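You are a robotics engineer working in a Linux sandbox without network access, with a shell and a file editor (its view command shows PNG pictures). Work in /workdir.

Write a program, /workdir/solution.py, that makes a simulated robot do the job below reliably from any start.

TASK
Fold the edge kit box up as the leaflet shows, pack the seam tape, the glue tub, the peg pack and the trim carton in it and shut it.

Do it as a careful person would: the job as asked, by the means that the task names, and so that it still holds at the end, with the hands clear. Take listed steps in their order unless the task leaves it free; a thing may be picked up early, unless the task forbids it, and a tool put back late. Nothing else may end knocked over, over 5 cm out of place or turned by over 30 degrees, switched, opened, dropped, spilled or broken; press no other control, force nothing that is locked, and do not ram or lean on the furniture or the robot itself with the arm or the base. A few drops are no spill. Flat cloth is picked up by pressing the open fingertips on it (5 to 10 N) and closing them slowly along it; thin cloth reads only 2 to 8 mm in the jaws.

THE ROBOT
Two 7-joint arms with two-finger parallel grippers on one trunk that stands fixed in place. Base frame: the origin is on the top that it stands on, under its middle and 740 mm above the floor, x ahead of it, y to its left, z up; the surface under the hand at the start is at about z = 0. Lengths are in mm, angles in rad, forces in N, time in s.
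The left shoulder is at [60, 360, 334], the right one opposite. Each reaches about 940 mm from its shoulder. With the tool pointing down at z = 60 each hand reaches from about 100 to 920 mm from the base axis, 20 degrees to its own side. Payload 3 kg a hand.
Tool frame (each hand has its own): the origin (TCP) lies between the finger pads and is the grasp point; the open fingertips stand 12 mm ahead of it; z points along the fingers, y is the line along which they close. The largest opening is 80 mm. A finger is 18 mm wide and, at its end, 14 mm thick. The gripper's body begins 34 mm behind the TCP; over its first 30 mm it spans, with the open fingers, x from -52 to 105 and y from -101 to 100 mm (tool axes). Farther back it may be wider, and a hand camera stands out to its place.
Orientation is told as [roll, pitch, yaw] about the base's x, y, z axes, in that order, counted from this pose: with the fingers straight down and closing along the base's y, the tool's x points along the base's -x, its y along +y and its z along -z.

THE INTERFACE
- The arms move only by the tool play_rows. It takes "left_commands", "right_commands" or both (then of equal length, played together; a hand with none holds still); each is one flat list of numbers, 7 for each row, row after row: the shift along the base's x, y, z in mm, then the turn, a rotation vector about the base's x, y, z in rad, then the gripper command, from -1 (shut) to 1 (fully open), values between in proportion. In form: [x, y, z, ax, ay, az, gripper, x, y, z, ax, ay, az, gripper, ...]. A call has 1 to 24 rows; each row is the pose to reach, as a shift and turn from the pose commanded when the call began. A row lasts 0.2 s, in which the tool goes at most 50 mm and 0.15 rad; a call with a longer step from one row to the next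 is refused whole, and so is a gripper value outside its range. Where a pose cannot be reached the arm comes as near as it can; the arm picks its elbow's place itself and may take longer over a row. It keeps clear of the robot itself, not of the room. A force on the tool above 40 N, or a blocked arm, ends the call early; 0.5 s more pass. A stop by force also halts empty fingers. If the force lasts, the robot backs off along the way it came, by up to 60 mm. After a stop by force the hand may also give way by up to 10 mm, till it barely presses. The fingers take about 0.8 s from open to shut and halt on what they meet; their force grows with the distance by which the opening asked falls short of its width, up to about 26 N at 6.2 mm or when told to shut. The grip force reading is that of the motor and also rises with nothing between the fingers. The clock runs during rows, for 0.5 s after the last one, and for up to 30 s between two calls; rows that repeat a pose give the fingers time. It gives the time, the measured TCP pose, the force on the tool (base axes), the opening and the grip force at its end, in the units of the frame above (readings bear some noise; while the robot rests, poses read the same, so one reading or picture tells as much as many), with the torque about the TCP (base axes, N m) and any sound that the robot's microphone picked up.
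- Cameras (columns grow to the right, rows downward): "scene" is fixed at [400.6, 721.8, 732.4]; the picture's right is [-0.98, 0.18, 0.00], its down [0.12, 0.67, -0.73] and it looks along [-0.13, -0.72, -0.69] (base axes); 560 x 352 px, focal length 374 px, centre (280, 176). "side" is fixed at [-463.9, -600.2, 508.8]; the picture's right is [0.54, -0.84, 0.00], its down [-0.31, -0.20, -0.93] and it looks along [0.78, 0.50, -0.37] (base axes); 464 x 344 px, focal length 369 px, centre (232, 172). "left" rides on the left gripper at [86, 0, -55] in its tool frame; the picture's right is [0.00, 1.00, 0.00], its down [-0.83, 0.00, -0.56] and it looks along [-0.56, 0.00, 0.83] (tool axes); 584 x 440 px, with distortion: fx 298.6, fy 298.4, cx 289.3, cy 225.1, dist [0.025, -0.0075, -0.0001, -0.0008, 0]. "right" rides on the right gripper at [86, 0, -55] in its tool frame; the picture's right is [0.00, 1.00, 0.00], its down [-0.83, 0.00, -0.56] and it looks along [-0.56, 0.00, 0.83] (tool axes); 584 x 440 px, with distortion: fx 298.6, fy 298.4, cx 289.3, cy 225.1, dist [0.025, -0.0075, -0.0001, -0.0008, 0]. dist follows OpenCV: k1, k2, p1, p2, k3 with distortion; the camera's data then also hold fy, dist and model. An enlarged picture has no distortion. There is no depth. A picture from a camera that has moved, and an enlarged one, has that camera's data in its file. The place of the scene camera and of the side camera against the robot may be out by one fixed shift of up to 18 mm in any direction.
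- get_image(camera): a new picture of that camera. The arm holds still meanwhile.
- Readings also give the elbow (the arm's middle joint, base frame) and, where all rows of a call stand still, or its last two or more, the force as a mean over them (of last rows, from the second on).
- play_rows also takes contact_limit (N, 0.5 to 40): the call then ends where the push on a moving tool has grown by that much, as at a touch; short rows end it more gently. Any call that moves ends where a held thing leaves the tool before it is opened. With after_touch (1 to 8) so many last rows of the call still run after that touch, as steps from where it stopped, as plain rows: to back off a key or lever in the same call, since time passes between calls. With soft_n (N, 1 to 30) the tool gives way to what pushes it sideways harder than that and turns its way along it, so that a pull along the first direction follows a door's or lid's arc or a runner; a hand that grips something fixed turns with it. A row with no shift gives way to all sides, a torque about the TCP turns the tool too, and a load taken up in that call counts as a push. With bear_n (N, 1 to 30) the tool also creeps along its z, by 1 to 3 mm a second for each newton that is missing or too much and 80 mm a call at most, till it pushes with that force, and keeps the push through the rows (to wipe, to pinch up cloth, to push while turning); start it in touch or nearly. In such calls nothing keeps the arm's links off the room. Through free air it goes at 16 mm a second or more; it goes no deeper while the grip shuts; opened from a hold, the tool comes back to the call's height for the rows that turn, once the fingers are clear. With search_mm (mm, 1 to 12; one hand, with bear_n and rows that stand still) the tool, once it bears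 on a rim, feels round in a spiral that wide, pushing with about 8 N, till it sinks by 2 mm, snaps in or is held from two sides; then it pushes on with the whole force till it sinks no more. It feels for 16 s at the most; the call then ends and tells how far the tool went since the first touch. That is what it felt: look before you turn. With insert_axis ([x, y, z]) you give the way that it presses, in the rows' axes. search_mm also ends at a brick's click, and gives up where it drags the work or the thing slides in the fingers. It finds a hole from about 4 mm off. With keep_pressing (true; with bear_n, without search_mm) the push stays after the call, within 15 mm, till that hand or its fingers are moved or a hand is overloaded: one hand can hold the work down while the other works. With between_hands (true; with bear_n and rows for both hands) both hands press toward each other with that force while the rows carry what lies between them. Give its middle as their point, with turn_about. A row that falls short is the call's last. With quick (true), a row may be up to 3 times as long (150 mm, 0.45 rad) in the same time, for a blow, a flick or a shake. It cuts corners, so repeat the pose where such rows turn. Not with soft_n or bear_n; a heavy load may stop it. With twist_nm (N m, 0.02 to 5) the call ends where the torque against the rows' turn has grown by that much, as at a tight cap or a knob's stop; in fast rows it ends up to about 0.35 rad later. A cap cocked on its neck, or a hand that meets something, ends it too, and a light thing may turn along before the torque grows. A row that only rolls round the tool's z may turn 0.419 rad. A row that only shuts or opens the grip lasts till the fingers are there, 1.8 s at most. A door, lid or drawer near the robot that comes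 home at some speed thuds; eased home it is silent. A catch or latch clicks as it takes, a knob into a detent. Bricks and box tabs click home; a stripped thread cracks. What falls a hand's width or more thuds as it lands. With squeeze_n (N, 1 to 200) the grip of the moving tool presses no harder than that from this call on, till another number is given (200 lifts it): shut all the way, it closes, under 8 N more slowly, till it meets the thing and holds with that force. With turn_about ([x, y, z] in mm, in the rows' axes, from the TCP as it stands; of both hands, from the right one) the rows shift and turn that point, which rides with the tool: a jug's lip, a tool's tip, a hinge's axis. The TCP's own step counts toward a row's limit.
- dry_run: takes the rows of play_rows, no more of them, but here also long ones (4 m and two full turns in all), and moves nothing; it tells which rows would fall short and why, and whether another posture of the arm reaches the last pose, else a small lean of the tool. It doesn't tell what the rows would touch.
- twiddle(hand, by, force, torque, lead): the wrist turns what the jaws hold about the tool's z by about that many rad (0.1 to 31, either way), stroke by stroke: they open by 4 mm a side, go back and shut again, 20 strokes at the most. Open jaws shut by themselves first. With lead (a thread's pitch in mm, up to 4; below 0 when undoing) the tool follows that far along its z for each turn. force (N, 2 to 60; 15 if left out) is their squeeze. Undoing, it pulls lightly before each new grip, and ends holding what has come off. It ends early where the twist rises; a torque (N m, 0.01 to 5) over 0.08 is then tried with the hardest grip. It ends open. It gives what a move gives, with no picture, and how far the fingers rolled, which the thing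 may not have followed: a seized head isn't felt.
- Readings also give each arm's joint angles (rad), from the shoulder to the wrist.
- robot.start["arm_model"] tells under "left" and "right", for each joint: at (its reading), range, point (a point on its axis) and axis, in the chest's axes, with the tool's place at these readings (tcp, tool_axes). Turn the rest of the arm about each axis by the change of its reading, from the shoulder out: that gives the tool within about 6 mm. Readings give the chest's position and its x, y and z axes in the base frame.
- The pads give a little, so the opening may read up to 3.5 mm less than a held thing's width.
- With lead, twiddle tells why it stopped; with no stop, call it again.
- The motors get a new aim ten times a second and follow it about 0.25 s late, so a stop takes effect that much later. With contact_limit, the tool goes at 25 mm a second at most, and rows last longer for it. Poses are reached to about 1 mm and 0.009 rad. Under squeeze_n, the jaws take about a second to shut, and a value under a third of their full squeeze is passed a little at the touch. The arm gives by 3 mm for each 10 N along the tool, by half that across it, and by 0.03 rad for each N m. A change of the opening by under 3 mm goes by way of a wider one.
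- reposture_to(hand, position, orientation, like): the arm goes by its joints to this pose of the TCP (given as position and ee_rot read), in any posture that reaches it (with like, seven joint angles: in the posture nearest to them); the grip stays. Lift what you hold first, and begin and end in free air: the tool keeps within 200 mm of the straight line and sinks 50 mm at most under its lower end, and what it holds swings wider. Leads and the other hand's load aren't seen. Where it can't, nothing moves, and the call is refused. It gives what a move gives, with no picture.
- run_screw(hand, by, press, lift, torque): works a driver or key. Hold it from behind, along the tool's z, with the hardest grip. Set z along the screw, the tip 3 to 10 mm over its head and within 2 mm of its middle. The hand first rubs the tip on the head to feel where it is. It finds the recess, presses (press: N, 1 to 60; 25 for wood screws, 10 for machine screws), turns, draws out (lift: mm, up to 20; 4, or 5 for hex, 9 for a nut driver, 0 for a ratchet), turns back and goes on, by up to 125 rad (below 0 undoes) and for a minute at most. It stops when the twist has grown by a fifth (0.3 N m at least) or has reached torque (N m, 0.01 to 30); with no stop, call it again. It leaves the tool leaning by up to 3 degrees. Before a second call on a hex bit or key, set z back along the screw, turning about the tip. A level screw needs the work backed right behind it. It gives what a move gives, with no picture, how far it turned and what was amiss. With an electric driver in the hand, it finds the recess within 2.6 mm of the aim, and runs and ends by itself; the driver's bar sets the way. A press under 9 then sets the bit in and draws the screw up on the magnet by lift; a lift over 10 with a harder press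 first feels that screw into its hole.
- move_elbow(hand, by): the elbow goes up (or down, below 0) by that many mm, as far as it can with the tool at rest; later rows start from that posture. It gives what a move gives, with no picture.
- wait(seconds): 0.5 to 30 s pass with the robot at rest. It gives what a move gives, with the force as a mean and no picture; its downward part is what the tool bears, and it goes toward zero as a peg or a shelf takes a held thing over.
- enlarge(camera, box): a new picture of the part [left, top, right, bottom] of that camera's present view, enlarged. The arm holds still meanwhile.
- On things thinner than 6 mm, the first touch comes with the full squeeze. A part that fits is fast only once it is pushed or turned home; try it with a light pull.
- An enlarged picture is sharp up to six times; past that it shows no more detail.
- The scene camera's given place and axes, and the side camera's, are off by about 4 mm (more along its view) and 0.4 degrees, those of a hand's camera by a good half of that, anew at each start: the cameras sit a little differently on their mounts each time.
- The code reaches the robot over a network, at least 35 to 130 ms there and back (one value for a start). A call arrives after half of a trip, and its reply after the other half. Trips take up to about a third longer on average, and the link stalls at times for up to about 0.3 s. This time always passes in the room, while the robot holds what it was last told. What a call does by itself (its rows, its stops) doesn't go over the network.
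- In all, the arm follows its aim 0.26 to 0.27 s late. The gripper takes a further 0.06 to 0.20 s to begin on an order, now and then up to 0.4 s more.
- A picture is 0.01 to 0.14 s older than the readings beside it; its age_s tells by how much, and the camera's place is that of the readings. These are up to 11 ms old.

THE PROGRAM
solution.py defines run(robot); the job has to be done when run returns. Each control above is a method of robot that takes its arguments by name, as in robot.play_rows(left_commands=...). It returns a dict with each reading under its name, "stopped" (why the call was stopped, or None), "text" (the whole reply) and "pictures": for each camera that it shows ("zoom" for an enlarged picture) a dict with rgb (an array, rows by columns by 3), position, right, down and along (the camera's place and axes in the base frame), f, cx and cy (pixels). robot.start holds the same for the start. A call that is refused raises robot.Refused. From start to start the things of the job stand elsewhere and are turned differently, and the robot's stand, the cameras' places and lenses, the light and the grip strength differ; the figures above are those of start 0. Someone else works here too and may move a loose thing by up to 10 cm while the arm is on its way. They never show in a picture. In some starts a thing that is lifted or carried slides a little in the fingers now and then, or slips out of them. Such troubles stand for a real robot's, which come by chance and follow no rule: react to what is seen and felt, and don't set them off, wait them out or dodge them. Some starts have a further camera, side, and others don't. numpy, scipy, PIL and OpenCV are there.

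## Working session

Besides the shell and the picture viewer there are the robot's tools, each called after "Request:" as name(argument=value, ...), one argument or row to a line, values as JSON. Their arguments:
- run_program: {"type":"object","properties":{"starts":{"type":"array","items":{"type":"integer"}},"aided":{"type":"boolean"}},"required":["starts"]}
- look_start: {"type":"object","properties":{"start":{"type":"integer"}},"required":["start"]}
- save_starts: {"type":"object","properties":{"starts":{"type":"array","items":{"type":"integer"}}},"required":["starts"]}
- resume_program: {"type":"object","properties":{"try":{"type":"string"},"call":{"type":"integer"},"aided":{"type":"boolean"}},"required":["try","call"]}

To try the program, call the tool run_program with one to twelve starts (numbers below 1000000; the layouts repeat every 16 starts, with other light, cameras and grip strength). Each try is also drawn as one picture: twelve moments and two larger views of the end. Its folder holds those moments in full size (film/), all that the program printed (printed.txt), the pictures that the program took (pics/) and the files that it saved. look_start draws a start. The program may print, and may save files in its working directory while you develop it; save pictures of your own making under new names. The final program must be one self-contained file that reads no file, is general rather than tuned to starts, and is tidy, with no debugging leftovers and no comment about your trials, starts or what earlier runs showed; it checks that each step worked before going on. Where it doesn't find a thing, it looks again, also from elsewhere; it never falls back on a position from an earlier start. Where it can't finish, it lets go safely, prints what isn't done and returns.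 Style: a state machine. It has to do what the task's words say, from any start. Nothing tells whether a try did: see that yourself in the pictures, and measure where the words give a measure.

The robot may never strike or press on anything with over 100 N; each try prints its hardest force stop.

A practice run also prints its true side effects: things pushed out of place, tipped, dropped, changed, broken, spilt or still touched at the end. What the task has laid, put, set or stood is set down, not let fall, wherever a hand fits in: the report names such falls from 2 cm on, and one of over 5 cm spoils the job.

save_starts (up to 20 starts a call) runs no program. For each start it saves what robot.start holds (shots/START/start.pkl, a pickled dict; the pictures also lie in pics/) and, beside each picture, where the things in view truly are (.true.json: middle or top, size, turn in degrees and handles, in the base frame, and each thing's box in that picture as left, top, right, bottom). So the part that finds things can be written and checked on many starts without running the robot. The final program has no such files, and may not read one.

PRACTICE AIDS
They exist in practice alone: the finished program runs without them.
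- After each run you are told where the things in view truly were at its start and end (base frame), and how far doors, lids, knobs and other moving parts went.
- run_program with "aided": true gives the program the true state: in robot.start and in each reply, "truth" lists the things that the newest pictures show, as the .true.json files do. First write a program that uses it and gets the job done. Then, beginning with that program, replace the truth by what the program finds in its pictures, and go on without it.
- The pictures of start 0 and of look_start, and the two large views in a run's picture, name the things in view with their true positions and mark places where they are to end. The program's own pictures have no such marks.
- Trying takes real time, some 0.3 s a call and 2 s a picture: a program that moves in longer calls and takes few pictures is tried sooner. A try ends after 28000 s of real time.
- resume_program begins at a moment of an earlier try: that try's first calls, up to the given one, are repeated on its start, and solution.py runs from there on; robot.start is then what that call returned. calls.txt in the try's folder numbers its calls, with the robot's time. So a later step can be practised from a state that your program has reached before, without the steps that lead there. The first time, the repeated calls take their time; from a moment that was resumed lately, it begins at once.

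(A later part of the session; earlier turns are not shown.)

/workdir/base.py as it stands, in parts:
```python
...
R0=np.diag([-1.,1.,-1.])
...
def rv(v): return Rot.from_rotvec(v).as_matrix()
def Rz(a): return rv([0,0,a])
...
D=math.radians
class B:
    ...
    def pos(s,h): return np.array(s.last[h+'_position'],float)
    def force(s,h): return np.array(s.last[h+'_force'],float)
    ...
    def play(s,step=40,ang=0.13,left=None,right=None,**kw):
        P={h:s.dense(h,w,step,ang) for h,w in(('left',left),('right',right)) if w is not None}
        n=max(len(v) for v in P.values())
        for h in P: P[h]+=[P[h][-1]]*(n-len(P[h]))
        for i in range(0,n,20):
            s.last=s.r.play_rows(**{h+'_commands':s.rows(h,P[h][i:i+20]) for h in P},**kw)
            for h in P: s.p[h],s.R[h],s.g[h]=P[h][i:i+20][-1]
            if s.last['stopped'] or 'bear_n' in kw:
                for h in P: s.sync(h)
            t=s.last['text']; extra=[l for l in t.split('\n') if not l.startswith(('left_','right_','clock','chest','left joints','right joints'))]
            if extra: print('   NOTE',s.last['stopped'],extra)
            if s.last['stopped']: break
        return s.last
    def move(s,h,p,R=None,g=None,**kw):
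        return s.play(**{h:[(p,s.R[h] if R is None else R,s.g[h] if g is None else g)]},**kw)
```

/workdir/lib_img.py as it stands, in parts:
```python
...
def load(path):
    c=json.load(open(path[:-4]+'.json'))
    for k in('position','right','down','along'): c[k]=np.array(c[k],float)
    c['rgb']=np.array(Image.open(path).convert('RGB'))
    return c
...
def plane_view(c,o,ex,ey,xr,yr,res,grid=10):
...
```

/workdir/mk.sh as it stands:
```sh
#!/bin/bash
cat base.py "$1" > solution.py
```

View /workdir/tmp/hand.png

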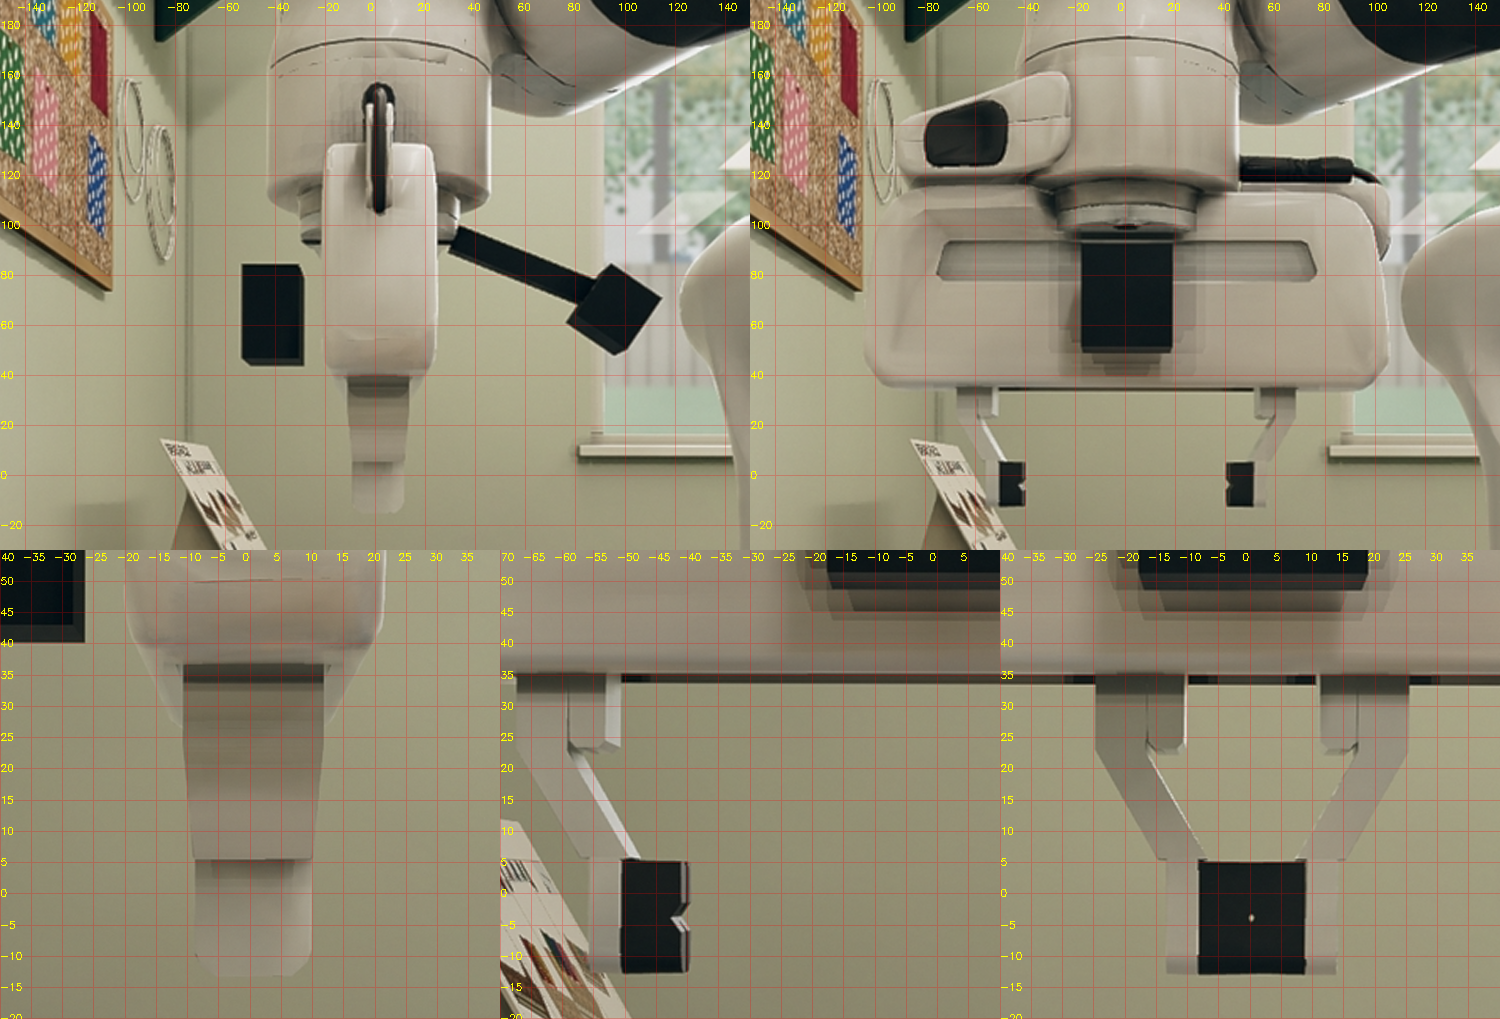

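```bash
cd /workdir
cat >> base.py <<'EOF'
def angles(r):
    t=r.get('truth') or []
    if isinstance(t,dict): t=t['things']
    o={x['name'][13:].replace('right','R').replace('left','L').replace(' ',''):x['now'] for x in t if 'now' in x}
    b=[x for x in t if x['name']=='edge kit box']
    return ' '.join(f'{k}={v:.0f}' for k,v in o.items() if abs(v)>0.4)+(f" | box {b[0]['centre']} {b[0]['yaw']} t{b[0]['tilt']}" if b else '')
class Box:
    def __init__(s,r):
        t=r['truth']
        if isinstance(t,dict): t=t['things']
        b=[x for x in t if x['name']=='edge kit box'][0]
        s.o=np.array([b['centre'][0],b['centre'][1],0.]); s.yaw=D(b['yaw']); s.Q=Rz(s.yaw)
    def P(s,x,y,z): return s.o+s.Q@np.array([x,y,z],float)
    def R(s,yaw=0,lean=0,toward=0):
        t=D(toward); return s.Q@rv(np.array([-math.sin(t),math.cos(t),0])*D(lean))@Rz(D(yaw))@R0
    def tip(s,x,y,z,R): return (s.P(x,y,z)-12*R[:,2],R)
EOF
cat > e.py <<'EOF'
def run(robot):
    b=B(robot); X=Box(robot.start)
    def rep(tag):
        print(tag,'| R',b.pos('right'),b.force('right'),'L',b.pos('left'),b.force('left'),'|',angles(b.last))
    RL=X.R(0,20,135)
    b.play(left=[([400,100,300],R0,-1),X.tip(-60,60,150,RL),X.tip(-60,60,15,RL)])
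    b.move('left',*X.tip(-60,60,-2,RL),contact_limit=4,step=3); rep('touch L')
    b.play(left=[(b.p['left'],RL)]*4,bear_n=15,keep_pressing=True); rep('bear')
    RR=X.R(0)
    b.play(right=[([400,-200,250],R0,-1),X.tip(152,-40,100,RR),X.tip(152,-40,8,RR)]); rep('over')
    b.move('right',*X.tip(152,-40,-3,RR),contact_limit=2,step=1); rep('touch R')
    b.move('right',*X.tip(152,-40,0.6,RR)); rep('raise')
    b.move('right',*X.tip(140,-40,0.6,RR),contact_limit=3,step=1); rep('edge')
    q=X.Q.T@(b.pos('right')-X.o); print('edge at',q)
    r=robot.get_image(camera='right'); b.last=r; rep('img')
    x0=q[0]-9
    L=x0-86.5-0.5
    for a in (5,10,20,30,45):
        b.move('right',*X.tip(86.5+9+L*math.cos(D(a)),-40,0.6+L*math.sin(D(a)),RR),step=2); rep(f'a{a}')
    r=robot.get_image(camera='right'); b.last=r; rep('img')
    robot.enlarge(camera='scene',box=[90,110,290,240])
    for x in (130,124,118,110,102,96):
        b.move('right',*X.tip(x,-40,25,RR),step=2); rep(f'x{x}')
        b.move('right',*X.tip(150,-40,25,RR),step=10); rep(f'  back')
    r=robot.get_image(camera='right'); b.last=r; rep('img')
EOF
./mk.sh e.py
```

```text
(no output)
```

Request:
run_program(
  starts=[13],
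  aided=true,
)

```text
start 13: the program crashed; ended at 18 s after 8 calls; force stops 0; side effects: none; picture: runs/005_start13/film.png
truly, at the start (base frame, mm): edge kit box middle [248.0, 110.0, 2.0], turned -3.0 degrees; seam tape middle [357.0, -331.0, 10.0], turned -104.0 degrees; edge kit box inside top [248.0, 111.0, 3.0], turned -3.0 degrees; glue tub middle [120.0, -241.0, 12.0], turned 35.0 degrees; peg pack middle [468.0, -205.0, 11.0], turned 139.0 degrees; trim carton middle [295.0, -225.0, 10.0], turned -98.0 degrees; fabric bolt middle [464.0, -480.0, 20.0], turned -89.0 degrees; box leaflet middle [577.0, 152.0, 133.0], turned -91.0 degrees; edge kit box right front ear middle [353.0, -4.0, 2.0], turned to -0.0 degrees (shut 90.0, open 0.0); edge kit box right side middle [359.0, 104.0, 2.0], turned to 0.0 degrees (shut 90.0, open 0.0)
truly, at the end (base frame, mm): edge kit box middle [244.0, 111.0, 2.0], turned -4.0 degrees; seam tape middle [357.0, -331.0, 10.0], turned -104.0 degrees; edge kit box inside top [244.0, 113.0, 3.0], turned -4.0 degrees; glue tub middle [120.0, -241.0, 12.0], turned 35.0 degrees; peg pack middle [468.0, -205.0, 11.0], turned 139.0 degrees; trim carton middle [295.0, -225.0, 10.0], turned -98.0 degrees; edge kit box right side middle [355.0, 104.0, 2.0], turned to -0.0 degrees (shut 90.0, open 0.0); edge kit box right front ear middle [348.0, -3.0, 2.0], turned to 0.0 degrees (shut 90.0, open 0.0); edge kit box right back ear middle [362.0, 210.0, 2.0], turned to 0.0 degrees (shut 90.0, open 0.0); edge kit box front wall middle [238.0, 5.0, 2.0], turned to 0.0 degrees (shut 90.0, open 0.0); edge kit box wall top middle [236.0, -23.0, 2.0], turned to -0.0 degrees (shut 90.0, open 0.0); edge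 kit box back wall middle [251.0, 217.0, 2.0], turned to -0.0 degrees (shut 90.0, open 0.0); edge kit box inner wall middle [234.0, -50.0, 2.0], turned to -0.0 degrees (shut 90.0, open 0.0); box leaflet middle [577.0, 152.0, 133.0], turned -91.0 degrees; edge kit box left side middle [133.0, 118.0, 2.0], turned to 0.0 degrees (shut 90.0, open 0.0); edge kit box left back ear middle [140.0, 223.0, 2.0], turned to -0.0 degrees (shut 90.0, open 0.0)
truly, parts that move: edge kit box right front ear turns from 90 (shut) to 0 (open) degrees: -0 at the start, -0 to -0 on the way, 0 at the end; edge kit box right side turns from 90 (shut) to 0 (open) degrees: 0 at the start, 0 to 0 on the way, -0 at the end; edge kit box back wall turns from 90 (shut) to 0 (open) degrees: -0 at the start, -0 to -0 on the way, -0 at the end; edge kit box right back ear turns from 90 (shut) to 0 (open) degrees: 0 at the start, 0 to 0 on the way, 0 at the end; edge kit box left side turns from 90 (shut) to 0 (open) degrees: 0 at the start, 0 to 0 on the way, 0 at the end; edge kit box left back ear turns from 90 (shut) to 0 (open) degrees: 0 at the start, 0 to 0 on the way, -0 at the end; edge kit box front wall turns from 90 (shut) to 0 (open) degrees: -0 at the start, -0 to -0 on the way, 0 at the end; edge kit box lid turns from 90 (shut) to 0 (open) degrees: 0 at the start, 0 to 0 on the way, 0 at the end
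   NOTE None ['left hand out of reach, approached as far as the arm can: row 12 (row 12: joint 2, 4 at its end (1 is at the shoulder); short by 19.0 mm and 0.017 rad)']
   NOTE None ['left hand out of reach, approached as far as the arm can: row 6 (row 6: joint 2, 4 at its end (1 is at the shoulder); short by 4.0 mm and 0.0 rad)']
touch L | R [ 382.1 -419.4  283. ] [-0.4 -0.1 -0.3] L [265.3 147.1 197.4] [-0.4 -0.9  0.5] |  | box [248.0, 110.0, 2.0] -3.0 t0
bear | R [ 382.1 -419.4  283. ] [-0.7 -0.3  0.5] L [267.8 143.3 180.6] [ 0.2 -0.5 -0.1] |  | box [248.0, 110.0, 2.0] -3.0 t0
over | R [398.4  62.8  20. ] [-0.5  0.1  0.7] L [270.1 141.6 165.6] [ 0.2  0.1 -0.9] |  | box [248.0, 110.0, 2.0] -3.0 t0
   NOTE stopped in row 10 (right hand): the force on the tool changed by as much as was asked; the commanded pose now lies on the row's line, as far along as the tool got ["stopped in row 10 (right hand): the force on the tool changed by as much as was asked; the commanded pose now lies on the row's line, as far along as the tool got"]
touch R | R [398.1  61.7  12.3] [-1.   0.6 -0.4] L [270.1 141.7 165.6] [ 0.   0.1 -0.3] |  | box [248.0, 110.0, 2.0] -3.0 t0
raise | R [397.   62.8  12.5] [0.  0.  0.5] L [270.1 141.7 165.6] [-0.2 -0.5 -0.9] |  | box [248.0, 110.0, 2.0] -3.0 t0
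edge | R [386.   63.2  12.3] [ 0.5  0.4 -0.1] L [270.1 141.7 165.6] [ 0.4  0.4 -0.3] |  | box [244.0, 111.0, 2.0] -4.0 t0
edge at [140.3 -39.5  12.3]
Traceback (most recent call last):
  File "solution.py", line 79, in run
    r=robot.get_image(camera='right'); b.last=r; rep('img')
                                                 ~~~^^^^^^^
  File "solution.py", line 68, in rep
    print(tag,'| R',b.pos('right'),b.force('right'),'L',b.pos('left'),b.force('left'),'|',angles(b.last))
                    ~~~~~^^^^^^^^^
  File "solution.py", line 20, in pos
    def pos(s,h): return np.array(s.last[h+'_position'],float)
                                  ~~~~~~^^^^^^^^^^^^^^^
KeyError: 'right_position'
```

```bash
cd /workdir; cat > kin.py <<'EOF'
import numpy as np, pickle, math
from scipy.spatial.transform import Rotation as Rot
def rod(k,a):
    K=np.array([[0,-k[2],k[1]],[k[2],0,-k[0]],[-k[1],k[0],0]])
    return np.eye(3)+math.sin(a)*K+(1-math.cos(a))*K@K
class Arm:
    def __init__(s,start,h):
        m=start['arm_model'][h]; c=np.array([0,0,334.])
        s.at=np.array(m['at']); s.rng=np.array(m['range']); s.pt=np.array(m['point'])+c
        s.ax=np.array(m['axis']); s.ax/=np.linalg.norm(s.ax,axis=1)[:,None]
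        s.tcp=np.array(m['tcp'])+c; s.Rt=np.array(m['tool_axes']).T
    def fk(s,q):
        R=np.eye(3); t=np.zeros(3); P=[];A=[];Ts=[]
        for i in range(7):
            P.append(R@s.pt[i]+t); A.append(R@s.ax[i])
            Q=rod(s.ax[i],q[i]-s.at[i]); t=t+R@(s.pt[i]-Q@s.pt[i]); R=R@Q; Ts.append((R,t))
        return R@s.tcp+t,R@s.Rt,np.array(P),np.array(A)
    def ik(s,p,R,q,margin=0.03,it=60,qref=None):
        q=q.copy(); lo=s.rng[:,0]+margin; hi=s.rng[:,1]-margin; mid=(lo+hi)/2
        for k in range(it):
            x,Q,P,A=s.fk(q)
            e=np.r_[(p-x)/300,Rot.from_matrix(R@Q.T).as_rotvec()]
            n=np.linalg.norm(e)
            if n<1e-3 and k>5: break
            if n>0.4: e*=0.4/n
            J=np.vstack([np.cross(A,x-P).T/300,A.T])
            w=np.ones(7)
            for _ in range(3):
                Jw=J*w; Ji=(Jw.T@np.linalg.inv(Jw@Jw.T+1e-4*np.eye(6)))*w[:,None]
                u=(q-mid)/(hi-mid); g=-0.05*u**5 if qref is None else 0.2*(qref-q)
                dq=Ji@e+(np.eye(7)-Ji@J)@(g*w)
                bad=((q+dq<lo)|(q+dq>hi))&(w>0)
                if not bad.any(): break
                w[bad]=0
            q=np.clip(q+dq,lo,hi)
        x,Q,P,A=s.fk(q)
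        return q,np.linalg.norm(p-x)+300*np.linalg.norm(Rot.from_matrix(R@Q.T).as_rotvec())
S=pickle.load(open('/workdir/shots/0/start.pkl','rb'))
ARM={h:Arm(S,h) for h in('left','right')}
EOF
python3 - <<'EOF'
from kin import *
np.set_printoptions(precision=2,suppress=True,linewidth=200)
a=ARM['left']
for q,p in (([0.681, -0.489, -0.099, 2.478, 0.201, 1.527, 0.555],[300,150,350.6]),([0.349, -0.686, -0.253, 3.032, 1.07, 0.956, -2.166],[330.2,200.1,259.9])):
    x,R,P,A=a.fk(q); print(x,p,P[3],np.linalg.norm(P[4]-P[0]))
x,R,P,A=a.fk(a.at); print(P, x)
from lib_img import *
c=load('shots/13/pics/000_scene.png')
for s in (13,5,9,4):
    c=load(f'shots/{s}/pics/000_scene.png')
    im=plane_view(c,(0,0,0),(1,0,0),(0,1,0),(-200,750),(-600,750),2.5,100)
    W=im if s==13 else np.hstack([W,im])
Image.fromarray(W).save('tmp/a.png')
EOF
```

```text
[300.32 149.99 351.3 ] [300, 150, 350.6] [  6.12 414.21 651.55] 389.36216876441324
[330.27 200.37 259.53] [330.2, 200.1, 259.9] [-62.98 426.76 629.13] 214.1337295793203
[[ 60.  360.  334. ]
 [ 60.  360.  334. ]
 [130.9 314.6 638.6]
 [194.3 266.6 616.7]
 [486.   44.8 475.4]
 [486.   44.8 475.4]
 [555.8  -8.9 368.4]] [555.8  -8.8 268.4]
```

View /workdir/tmp/a.png

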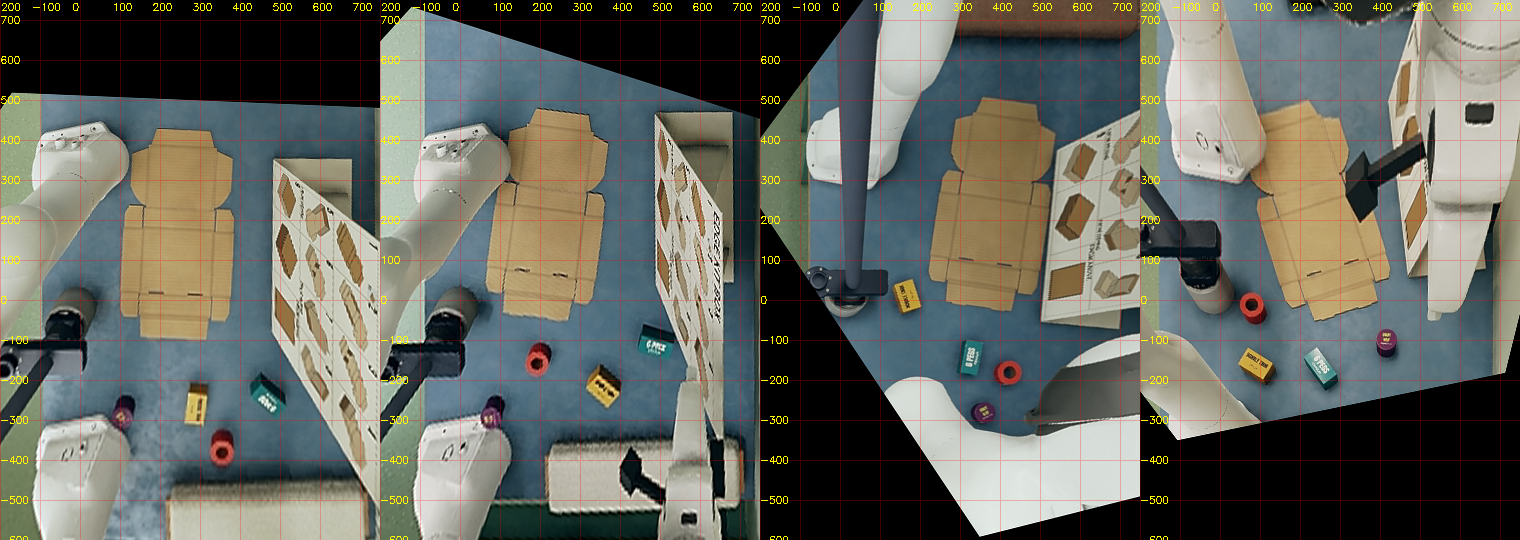

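```bash
cd /workdir; python3 - <<'EOF'
s=open('base.py').read()
s=s.replace("""            if s.last['stopped'] or 'bear_n' in kw:""","""            short='out of reach' in s.last['text']
            if s.last['stopped'] or 'bear_n' in kw or short:""")
s=s.replace("""            if extra: print('   NOTE',s.last['stopped'],extra)
            if s.last['stopped']: break""","""            extra=[l[:150] for l in extra if 'as much as was asked' not in l]
            if extra: print('   NOTE',extra)
            if s.last['stopped'] or short: break""")
s+='''
def look(b,cam,box=None):
    r=b.r.get_image(camera=cam) if box is None else b.r.enlarge(camera=cam,box=box)
    b.last['truth']=r['truth']; return r
def zoom_at(b,cam,P,half):
    pic=b.r.start['pictures'][cam]
    d=np.array(P)-pic['position']; z=d@pic['along']
    u=pic['cx']+pic['f']*(d@pic['right'])/z; v=pic['cy']+pic['f']*(d@pic['down'])/z
    h=half*pic['f']/z
    return look(b,cam,[int(u-h*1.5),int(v-h),int(u+h*1.5),int(v+h)])
'''
open('base.py','w').write(s)
EOF
cat > e.py <<'EOF'
def run(robot):
    b=B(robot); X=Box(robot.start)
    def rep(tag):
        print(tag,'| R',X.Q.T@(b.pos('right')-X.o),b.force('right'),'L',X.Q.T@(b.pos('left')-X.o),b.force('left'),'|',angles(b.last))
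    b.move('left',[400,330,300],R0,-1)
    R=X.R(0)
    b.play(right=[([350,-200,250],R0,1),X.tip(0,30,100,R),X.tip(0,30,10,R)])
    b.move('right',*X.tip(0,30,-2,R),contact_limit=3,step=2); rep('touch')
    b.play(right=[(b.p['right'],R)]*4,bear_n=10); rep('bear')
    b.move('right',[280,70,b.p['right'][2]],R0,step=8,ang=0.03); rep('drag')
    b.move('right',[380,0,150],R0,g=-1); 
    look(b,'scene'); X=Box(b.last); rep('up')
    RL=X.R(0,15,135)
    b.play(left=[([350,150,200],R0,-1),X.tip(-60,40,150,RL),X.tip(-60,40,12,RL)])
    b.move('left',*X.tip(-60,40,-2,RL),contact_limit=3,step=2); rep('touch L')
    b.play(left=[(b.p['left'],RL)]*4,bear_n=15,keep_pressing=True); rep('bear')
    RR=X.R(0)
    b.play(right=[X.tip(152,-40,100,RR),X.tip(152,-40,5,RR)]); rep('over')
    b.move('right',*X.tip(152,-40,-3,RR),contact_limit=2,step=1); rep('touch R')
    b.move('right',*X.tip(152,-40,0.6,RR)); rep('raise')
    b.move('right',*X.tip(140,-40,0.6,RR),contact_limit=3,step=1); rep('edge')
    q=X.Q.T@(b.pos('right')-X.o); print('edge at',q)
    look(b,'right'); rep('img')
    x0=q[0]-9
    L=x0-86.5-0.5
    for a in (5,10,20,30,45):
        b.move('right',*X.tip(86.5+9+L*math.cos(D(a)),-40,0.6+L*math.sin(D(a)),RR),step=2); rep(f'a{a}')
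    zoom_at(b,'scene',X.P(100,0,0),100);look(b,'right'); rep('img')
    b.move('right',*X.tip(135,-40,25,RR),step=2)
    for x in (124,118,110,102,96):
        b.move('right',*X.tip(x,-40,25,RR),step=2); rep(f'x{x}')
        b.move('right',*X.tip(150,-40,25,RR),step=10); rep(f'  back')
    look(b,'right'); rep('img')
EOF
./mk.sh e.py
```

```text
(no output)
```

Request:
run_program(
  starts=[13],
  aided=true,
)

```text
start 13: the program ran to its end; ended at 93 s after 42 calls; force stops 2, the hardest at 40 N; side effects: edge box is still touched; picture: runs/006_start13/film.png
truly, at the start (base frame, mm): edge kit box middle [248.0, 110.0, 2.0], turned -3.0 degrees; seam tape middle [357.0, -331.0, 10.0], turned -104.0 degrees; edge kit box inside top [248.0, 111.0, 3.0], turned -3.0 degrees; glue tub middle [120.0, -241.0, 12.0], turned 35.0 degrees; peg pack middle [468.0, -205.0, 11.0], turned 139.0 degrees; trim carton middle [295.0, -225.0, 10.0], turned -98.0 degrees; fabric bolt middle [464.0, -480.0, 20.0], turned -89.0 degrees; box leaflet middle [577.0, 152.0, 133.0], turned -91.0 degrees; edge kit box right front ear middle [353.0, -4.0, 2.0], turned to -0.0 degrees (shut 90.0, open 0.0); edge kit box right side middle [359.0, 104.0, 2.0], turned to 0.0 degrees (shut 90.0, open 0.0)
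truly, at the end (base frame, mm): edge kit box middle [265.0, 82.0, 2.0], turned -3.0 degrees; seam tape middle [357.0, -331.0, 10.0], turned -104.0 degrees; edge kit box inside top [265.0, 84.0, 3.0], turned -3.0 degrees; glue tub middle [120.0, -241.0, 12.0], turned 35.0 degrees; peg pack middle [468.0, -205.0, 11.0], turned 139.0 degrees; trim carton middle [295.0, -225.0, 10.0], turned -98.0 degrees; edge kit box right side middle [376.0, 76.0, 2.0], turned to 0.1 degrees (shut 90.0, open 0.0); edge kit box left side middle [154.0, 88.0, 2.0], turned to 0.2 degrees (shut 90.0, open 0.0); edge kit box left back ear middle [159.0, 193.0, 2.0], turned to 0.2 degrees (shut 90.0, open 0.0); edge kit box back wall middle [270.0, 188.0, 2.0], turned to 0.0 degrees (shut 90.0, open 0.0); edge kit box right front ear middle [370.0, -31.0, 2.0], turned to 0.0 degrees (shut 90.0, open 0.0); edge kit box right back ear middle [381.0, 182.0, 2.0], turned to 0.2 degrees (shut 90.0, open 0.0); edge kit box front wall middle [259.0, -24.0, 2.0], turned to 0.0 degrees (shut 90.0, open 0.0); edge kit box left front ear middle [149.0, -20.0, 2.0], turned to 0.0 degrees (shut 90.0, open 0.0); edge kit box left lid wing middle [175.0, 297.0, 2.0], turned to 0.0 degrees (shut 90.0, open 0.0); edge kit box lid middle [275.0, 289.0, 2.0], turned to -0.0 degrees (shut 90.0, open 0.0)
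truly, parts that move: edge kit box right front ear turns from 90 (shut) to 0 (open) degrees: -0 at the start, -0 to -0 on the way, 0 at the end; edge kit box right side turns from 90 (shut) to 0 (open) degrees: 0 at the start, 0 to 0.1 on the way, 0.1 at the end; edge kit box right lid wing turns from 90 (shut) to 0 (open) degrees: 0 at the start, 0 to 0 on the way, 0 at the end; edge kit box right back ear turns from 90 (shut) to 0 (open) degrees: 0 at the start, 0 to 0.2 on the way, 0.2 at the end; edge kit box lid turns from 90 (shut) to 0 (open) degrees: 0 at the start, -0.1 to 0 on the way, -0 at the end; edge kit box lid flap turns from 90 (shut) to 0 (open) degrees: 0 at the start, 0 to 0 on the way, 0 at the end; edge kit box back wall turns from 90 (shut) to 0 (open) degrees: -0 at the start, -0 to 0.1 on the way, 0 at the end; edge kit box left lid wing turns from 90 (shut) to 0 (open) degrees: 0 at the start, 0 to 0 on the way, 0 at the end
 [-0.3 -0.1 -0.1] L [-56.4  44.5  18.9] [-0.3  0.4  1.4] |  | box [265.0, 82.0, 2.0] -3.0 t0
   NOTE ['stops so far: 2, the hardest at 40 N']
a30 | R [136.7 -39.3  35.9] [ 0.3  0.7 -0.3] L [-56.4  44.5  18.9] [-1.  -0.1 -0.1] |  | box [265.0, 82.0, 2.0] -3.0 t0
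   NOTE ['stops so far: 2, the hardest at 40 N']
a45 | R [129.3 -39.   46.1] [-0.1 -0.2  0. ] L [-56.3  44.5  18.9] [0.1 0.2 1.2] |  | box [265.0, 82.0, 2.0] -3.0 t0
img | R [129.3 -39.   46.1] [-0.1 -0.2  0. ] L [-56.3  44.5  18.9] [0.1 0.2 1.2] |  | box [265.0, 82.0, 2.0] -3.0 t0
   NOTE ['stops so far: 2, the hardest at 40 N']
   NOTE ['stops so far: 2, the hardest at 40 N']
x124 | R [124.  -39.2  36.7] [-0.1  0.8  0.2] L [-56.3  44.5  18.9] [-1.1  0.2  1.8] |  | box [265.0, 82.0, 2.0] -3.0 t0
   NOTE ['stops so far: 2, the hardest at 40 N']
  back | R [150.6 -39.9  36.7] [ 0.7  0.  -0.1] L [-56.3  44.5  18.9] [ 0.1 -0.1  1.4] |  | box [265.0, 82.0, 2.0] -3.0 t0
   NOTE ['stops so far: 2, the hardest at 40 N']
x118 | R [119.2 -39.3  36.4] [ 0.5 -0.4 -0.4] L [-56.3  44.5  18.9] [0.1 0.1 2.1] |  | box [265.0, 82.0, 2.0] -3.0 t0
   NOTE ['stops so far: 2, the hardest at 40 N']
  back | R [151.1 -39.5  37.2] [-0.1 -0.5 -0.1] L [-56.3  44.5  18.9] [ 0.1 -0.2  1.5] |  | box [265.0, 82.0, 2.0] -3.0 t0
   NOTE ['stops so far: 2, the hardest at 40 N']
x110 | R [111.1 -39.4  36.9] [ 0.  -0.1  0.4] L [-56.3  44.5  18.9] [-0.2  0.3  0.7] |  | box [265.0, 82.0, 2.0] -3.0 t0
   NOTE ['stops so far: 2, the hardest at 40 N']
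  back | R [150.9 -39.8  36.4] [-0.4 -0.9 -0.2] L [-56.3  44.5  18.9] [0.6 0.1 0.7] |  | box [265.0, 82.0, 2.0] -3.0 t0
   NOTE ['stops so far: 2, the hardest at 40 N']
   NOTE ['stops so far: 2, the hardest at 40 N']
x102 | R [102.2 -39.9  37. ] [-0.1  0.6 -0.3] L [-56.3  44.4  18.9] [0.2 0.3 0.2] |  | box [265.0, 82.0, 2.0] -3.0 t0
   NOTE ['stops so far: 2, the hardest at 40 N']
  back | R [151.3 -39.9  36.7] [0.  0.5 0.2] L [-56.3  44.4  18.9] [1.  0.4 1.7] |  | box [265.0, 82.0, 2.0] -3.0 t0
   NOTE ['stops so far: 2, the hardest at 40 N']
   NOTE ['stops so far: 2, the hardest at 40 N']
x96 | R [ 96.2 -39.8  36.8] [ 0.9 -0.2 -0.2] L [-56.3  44.4  18.9] [-0.7 -0.1  0.8] |  | box [265.0, 82.0, 2.0] -3.0 t0
   NOTE ['stops so far: 2, the hardest at 40 N']
  back | R [150.9 -39.8  35.7] [-0.1  0.4 -0.3] L [-56.3  44.4  18.9] [0.  0.1 0.7] |  | box [265.0, 82.0, 2.0] -3.0 t0
img | R [150.9 -39.8  35.7] [-0.1  0.4 -0.3] L [-56.3  44.4  18.9] [0.  0.1 0.7] |  | box [265.0, 82.0, 2.0] -3.0 t0
```

```bash
cd /workdir; head -24 runs/006_start13/printed.txt | cut -c1-260
```

```text
touch | R [ 0.3 29.6 15.3] [-0.5 -0.1  0.8] L [139.4 226.9 300.1] [-0.2  0.8  0. ] |  | box [248.0, 110.0, 2.0] -3.0 t0
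bear | R [ 0.3 29.6 15.2] [-1.  -4.4 10. ] L [139.3 226.9 300.2] [-0.1 -0.4 -0.3] |  | box [248.0, 110.0, 2.0] -3.0 t0
drag | R [ 32.6 -35.7  15.3] [-3.2  3.4 10.5] L [139.3 226.9 300.2] [0.1 0.4 0. ] |  | box [265.0, 84.0, 2.0] -2.0 t0
up | R [115.1 -79.5 145.3] [ 0.  -0.5  0.7] L [124.4 250.8 300.1] [ 0.7 -0.7  0. ] |  | box [266.0, 83.0, 2.0] -2.0 t0
   NOTE ['stops so far: 1, the hardest at 40 N', 'stopped in row 7 (left hand): the force on the tool passed its limit at 40 N (the readings are from after the stop); the commanded pose is now the mea']
   NOTE ['stops so far: 1, the hardest at 40 N']
   NOTE ['stops so far: 1, the hardest at 40 N']
   NOTE ['stops so far: 1, the hardest at 40 N']
   NOTE ['stops so far: 1, the hardest at 40 N']
   NOTE ['stops so far: 1, the hardest at 40 N']
   NOTE ['stops so far: 1, the hardest at 40 N']
   NOTE ['stops so far: 1, the hardest at 40 N']
touch L | R [116.6 -84.8 141.3] [-0.1 -1.  -0.6] L [-55.9  44.6  18.7] [-0.3  0.4  0.9] |  | box [265.0, 82.0, 2.0] -2.0 t0
   NOTE ['stops so far: 1, the hardest at 40 N']
bear | R [116.5 -84.8 141.3] [0.5 1.3 0.4] L [-55.5  44.4  16.9] [-3.1  1.5 13.3] |  | box [266.0, 82.0, 2.0] -2.0 t0
   NOTE ['stops so far: 2, the hardest at 40 N', 'stopped in row 5 (right hand): the force on the tool passed its limit at 40 N (the readings are from after the stop); the commanded pose is now the me']
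over | R [152.  -46.4  13.8] [-0.7 -0.1  0.1] L [-55.6  44.4  18.2] [ 0.  -0.7  4.3] |  | box [266.0, 82.0, 2.0] -2.0 t0
   NOTE ['stops so far: 2, the hardest at 40 N']
touch R | R [152.1 -45.6  12.5] [-0.5  0.4  0.7] L [-55.5  44.2  18.6] [ 0.3 -0.4  2.5] |  | box [266.0, 82.0, 2.0] -2.0 t0
   NOTE ['stops so far: 2, the hardest at 40 N']
raise | R [151.9 -40.8  12.4] [-0.3  0.5 -1.2] L [-55.5  44.2  18.6] [ 0.2 -0.8  1.7] |  | box [266.0, 82.0, 2.0] -2.0 t0
   NOTE ['stops so far: 2, the hardest at 40 N']
edge | R [142.5 -40.4  12.4] [0.2 0.6 0.4] L [-56.   44.6  18.9] [-0.6  0.  -0.2] |  | box [265.0, 82.0, 2.0] -3.0 t0
edge at [142.5 -40.4  12.4]
```

```bash
cd /workdir; cat > base.py <<'EOF'
import numpy as np, math, json, time
from scipy.spatial.transform import Rotation as Rot
np.set_printoptions(precision=1,suppress=True,linewidth=200)
R0=np.diag([-1.,1.,-1.])
HANDS=('left','right')
LOG=open('log.txt','w')
def log(*a): print(*a,file=LOG,flush=True)
def rot_of(rpy): return Rot.from_euler('xyz',rpy).as_matrix()@R0
def rv(v): return Rot.from_rotvec(v).as_matrix()
def Rz(a): return rv([0,0,a])
def Ry(a): return rv([0,a,0])
def Rx(a): return rv([a,0,0])
D=math.radians
def cosd(a): return math.cos(D(a))
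def sind(a): return math.sin(D(a))
class B:
    def __init__(s,robot):
        s.r=robot; s.last=dict(robot.start); s.p={}; s.R={}; s.g={}; s.n=0
        for h in HANDS:
            s.sync(h); s.g[h]=min(1,max(-1,robot.start[h+'_grip_width']/40-1))
            if s.g[h]<-0.9: s.g[h]=-1
    def sync(s,h):
        s.p[h]=np.array(s.last[h+'_position'],float); s.R[h]=rot_of(s.last[h+'_ee_rot'])
    def pos(s,h): return np.array(s.last[h+'_position'],float)
    def rot(s,h): return rot_of(s.last[h+'_ee_rot'])
    def force(s,h): return np.array(s.last.get(h+'_mean force',s.last[h+'_force']),float)
    def dense(s,h,wps,step,ang):
        K=[(s.p[h],s.R[h],s.g[h])]
        for w in wps: K.append((np.array(w[0],float),w[1],w[2] if len(w)>2 else K[-1][2]))
        A=[Rot.from_matrix(b[1]@a[1].T).as_rotvec() for a,b in zip(K,K[1:])]
        L=[max(np.linalg.norm(b[0]-a[0])/step,np.linalg.norm(w)/ang,1.0 if np.linalg.norm(b[0]-a[0])+np.linalg.norm(w)<1e-6 else 0) for a,b,w in zip(K,K[1:],A)]
        C=np.r_[0,np.cumsum(L)]; T=C[-1]; ts=[]; t=0; v=0; v0=min(1,5/step)
        while t<T-1e-6:
            v=min(1,v+max(v0,0.34),max(v0,0.4*(T-t))); t=min(T,t+v); ts.append(t)
        out=[]
        for t in ts:
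            i=min(len(L)-1,max(0,int(np.searchsorted(C,t-1e-9)-1))); u=(t-C[i])/max(L[i],1e-9)
            out.append((K[i][0]+(K[i+1][0]-K[i][0])*u,rv(A[i]*u)@K[i][1],K[i+1][2]))
        return out
    def rows(s,h,ws):
        return [float(x) for p,R,g in ws for x in list(p-s.p[h])+list(Rot.from_matrix(R@s.R[h].T).as_rotvec())+[g]]
    def play(s,step=35,ang=0.12,left=None,right=None,**kw):
        P={h:s.dense(h,w,step,ang) for h,w in(('left',left),('right',right)) if w is not None}
        n=max(len(v) for v in P.values())
        for h in P: P[h]+=[P[h][-1]]*(n-len(P[h]))
        for i in range(0,n,24):
            s.last=s.r.play_rows(**{h+'_commands':s.rows(h,P[h][i:i+24]) for h in P},**kw); s.n+=1
            for h in P: s.p[h],s.R[h],s.g[h]=P[h][i:i+24][-1]
            short='out of reach' in s.last['text']
            if s.last['stopped'] or 'bear_n' in kw or short:
                for h in P: s.sync(h)
            t=s.last['text']; extra=[l for l in t.split('\n') if not l.startswith(('left_','right_','clock','chest','left joints','right joints','stops so'))]
            extra=[l[:200] for l in extra if 'as much as was asked' not in l]
            if extra: log('   NOTE',extra)
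            if s.last['stopped'] or short: break
        return s.last
    def move(s,h,p,R=None,g=None,**kw):
        return s.play(**{h:[(p,s.R[h] if R is None else R,s.g[h] if g is None else g)]},**kw)
    def still(s,h,n=3,g=None,**kw):
        return s.play(step=1,**{h:[(s.p[h],s.R[h],s.g[h] if g is None else g)]*n},**kw)
    def fix(s,h,p,R):
        for _ in range(2):
            e=p-s.pos(h); E=R@s.rot(h).T
            if np.linalg.norm(e)<0.25: break
            s.move(h,s.p[h]+e,E@s.R[h],step=2)
        s.p[h]=np.array(p); s.R[h]=R
def angles(r):
    t=r.get('truth') or []
    o={x['name'][13:].replace('right','R').replace('left','L').replace(' ',''):x['now'] for x in t if 'now' in x}
    b=[x for x in t if x['name']=='edge kit box']
    return ' '.join(f'{k}={v:.0f}' for k,v in sorted(o.items()) if abs(v)>0.5)+(f" | box {b[0]['centre'][0]:.0f},{b[0]['centre'][1]:.0f} {b[0]['yaw']:.0f}"+(f" t{b[0]['tilt']}" if b[0]['tilt'] else '') if b else '')
class Box:
    def __init__(s,r):
        b=[x for x in r['truth'] if x['name']=='edge kit box'][0]
        s.o=np.array([b['centre'][0],b['centre'][1],0.]); s.yaw=D(b['yaw']); s.Q=Rz(s.yaw)
    def P(s,x,y,z): return s.o+s.Q@np.array([x,y,z],float)
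    def loc(s,p): return s.Q.T@(p-s.o)
    def R(s,yaw=0,lean=0,toward=0):
        t=D(toward); return s.Q@rv(np.array([-math.sin(t),math.cos(t),0])*D(lean))@Rz(D(yaw))@R0
    def tip(s,x,y,z,R): return (s.P(x,y,z)-12*R[:,2],R)
def look(b,cam,box=None):
    r=b.r.get_image(camera=cam) if box is None else b.r.enlarge(camera=cam,box=box)
    b.n+=1; b.last['truth']=r['truth']; return r
def zoom_at(b,cam,P,half):
    pic=b.r.start['pictures'][cam]
    d=np.array(P)-pic['position']; z=d@pic['along']
    u=pic['cx']+pic['f']*(d@pic['right'])/z; v=pic['cy']+pic['f']*(d@pic['down'])/z
    h=half*pic['f']/z
    return look(b,cam,[int(u-h*1.5),int(v-h),int(u+h*1.5),int(v+h)])
def report(b,X,tag):
    f=lambda v:'('+','.join(f'{x:.1f}' for x in v)+')'
    log(b.n,tag,*[h[0].upper()+f(X.loc(b.pos(h)+12*b.rot(h)[:,2]))+' F'+f(X.Q.T@b.force(h)) for h in('right','left')],'|',angles(b.last))
EOF
cat > e.py <<'EOF'
def run(robot):
    b=B(robot); X=Box(robot.start)
    rep=lambda t:report(b,X,t)
    b.move('left',[400,330,300],R0,-1)
    R=X.R(0)
    b.play(right=[([350,-200,250],R0,1),X.tip(0,30,100,R),X.tip(0,30,10,R)])
    b.move('right',*X.tip(0,30,-2,R),contact_limit=3,step=2); rep('touch')
    b.still('right',4,bear_n=4); rep('bear')
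    b.move('right',[290,70,b.p['right'][2]],R0,step=3,ang=0.03); rep('drag')
    b.move('right',[380,0,150],R0,g=-1); 
    look(b,'scene'); X=Box(b.last); rep('up')
    RL=X.R(0,15,135)
    b.play(left=[([350,150,200],R0,-1),X.tip(-60,40,150,RL),X.tip(-60,40,14,RL)])
    b.move('left',*X.tip(-60,40,-2,RL),contact_limit=3,step=2); rep('touch L')
    b.still('left',4,bear_n=20,keep_pressing=True); rep('bear')
    RR=X.R(0)
    b.play(right=[X.tip(152,-40,100,RR),X.tip(152,-40,5,RR)]); rep('over')
    b.move('right',*X.tip(152,-40,-3,RR),contact_limit=2,step=1); rep('touch R')
    b.move('right',*X.tip(152,-40,0.6,RR)); b.fix('right',*X.tip(152,-40,0.6,RR)); rep('raise')
    b.move('right',*X.tip(140,-40,0.6,RR),contact_limit=3,step=1); rep('edge')
    q=X.loc(b.pos('right'))
    look(b,'right'); b.still('right'); rep('img')
    x0=q[0]-9
    L=x0-86.5-0.5
    for a in (5,10,20,30,45):
        b.move('right',*X.tip(86.5+9+L*math.cos(D(a)),-40,0.6+L*math.sin(D(a)),RR),step=2); rep(f'a{a}')
    zoom_at(b,'scene',X.P(100,0,0),100);look(b,'right'); rep('img')
    b.move('right',*X.tip(135,-40,25,RR),step=2)
    for x in (124,118,110,102,96):
        b.move('right',*X.tip(x,-40,25,RR),step=2); b.still('right',5); rep(f'x{x}')
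        b.move('right',*X.tip(150,-40,25,RR),step=10); rep(f'  back')
    look(b,'right'); rep('img')
EOF
./mk.sh e.py
```

```text
(no output)
```

Request:
run_program(
  starts=[13],
  aided=true,
)

```text
start 13: the program ran to its end; ended at 114 s after 50 calls; force stops 1, the hardest at 40 N; side effects: edge box is still touched; picture: runs/007_start13/film.png
truly, at the start (base frame, mm): edge kit box middle [248.0, 110.0, 2.0], turned -3.0 degrees; seam tape middle [357.0, -331.0, 10.0], turned -104.0 degrees; edge kit box inside top [248.0, 111.0, 3.0], turned -3.0 degrees; glue tub middle [120.0, -241.0, 12.0], turned 35.0 degrees; peg pack middle [468.0, -205.0, 11.0], turned 139.0 degrees; trim carton middle [295.0, -225.0, 10.0], turned -98.0 degrees; fabric bolt middle [464.0, -480.0, 20.0], turned -89.0 degrees; box leaflet middle [577.0, 152.0, 133.0], turned -91.0 degrees; edge kit box right front ear middle [353.0, -4.0, 2.0], turned to -0.0 degrees (shut 90.0, open 0.0); edge kit box right side middle [359.0, 104.0, 2.0], turned to 0.0 degrees (shut 90.0, open 0.0)
truly, at the end (base frame, mm): edge kit box middle [272.0, 81.0, 2.0], turned -2.0 degrees; seam tape middle [357.0, -331.0, 10.0], turned -104.0 degrees; edge kit box inside top [272.0, 83.0, 3.0], turned -2.0 degrees; glue tub middle [120.0, -241.0, 12.0], turned 35.0 degrees; peg pack middle [468.0, -205.0, 11.0], turned 139.0 degrees; trim carton middle [295.0, -225.0, 10.0], turned -98.0 degrees; edge kit box right side middle [383.0, 76.0, 2.0], turned to 0.4 degrees (shut 90.0, open 0.0); edge kit box left side middle [161.0, 85.0, 2.0], turned to 0.1 degrees (shut 90.0, open 0.0); edge kit box left back ear middle [165.0, 191.0, 2.0], turned to 0.1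 degrees (shut 90.0, open 0.0); edge kit box back wall middle [276.0, 187.0, 2.0], turned to 0.1 degrees (shut 90.0, open 0.0); edge kit box right front ear middle [379.0, -31.0, 2.0], turned to 0.0 degrees (shut 90.0, open 0.0); edge kit box right back ear middle [387.0, 182.0, 2.0], turned to 0.1 degrees (shut 90.0, open 0.0); edge kit box front wall middle [268.0, -25.0, 2.0], turned to -0.0 degrees (shut 90.0, open 0.0); edge kit box left front ear middle [157.0, -22.0, 2.0], turned to 0.0 degrees (shut 90.0, open 0.0); edge kit box lid middle [280.0, 288.0, 2.0], turned to -0.1 degrees (shut 90.0, open 0.0); edge kit box left lid wing middle [180.0, 295.0, 2.0], turned to 0.0 degrees (shut 90.0, open 0.0)
truly, parts that move: edge kit box right front ear turns from 90 (shut) to 0 (open) degrees: -0 at the start, -0 to -0 on the way, 0 at the end; edge kit box right side turns from 90 (shut) to 0 (open) degrees: 0 at the start, 0 to 0.4 on the way, 0.4 at the end; edge kit box right lid wing turns from 90 (shut) to 0 (open) degrees: 0 at the start, 0 to 0 on the way, 0 at the end; edge kit box right back ear turns from 90 (shut) to 0 (open) degrees: 0 at the start, 0 to 0.1 on the way, 0.1 at the end; edge kit box lid turns from 90 (shut) to 0 (open) degrees: 0 at the start, -0.1 to 0 on the way, -0.1 at the end; edge kit box lid flap turns from 90 (shut) to 0 (open) degrees: 0 at the start, 0 to 0 on the way, 0 at the end; edge kit box back wall turns from 90 (shut) to 0 (open) degrees: -0 at the start, -0 to 0.1 on the way, 0.1 at the end; edge kit box left lid wing turns from 90 (shut) to 0 (open) degrees: 0 at the start, 0 to 0 on the way, 0 at the end
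```

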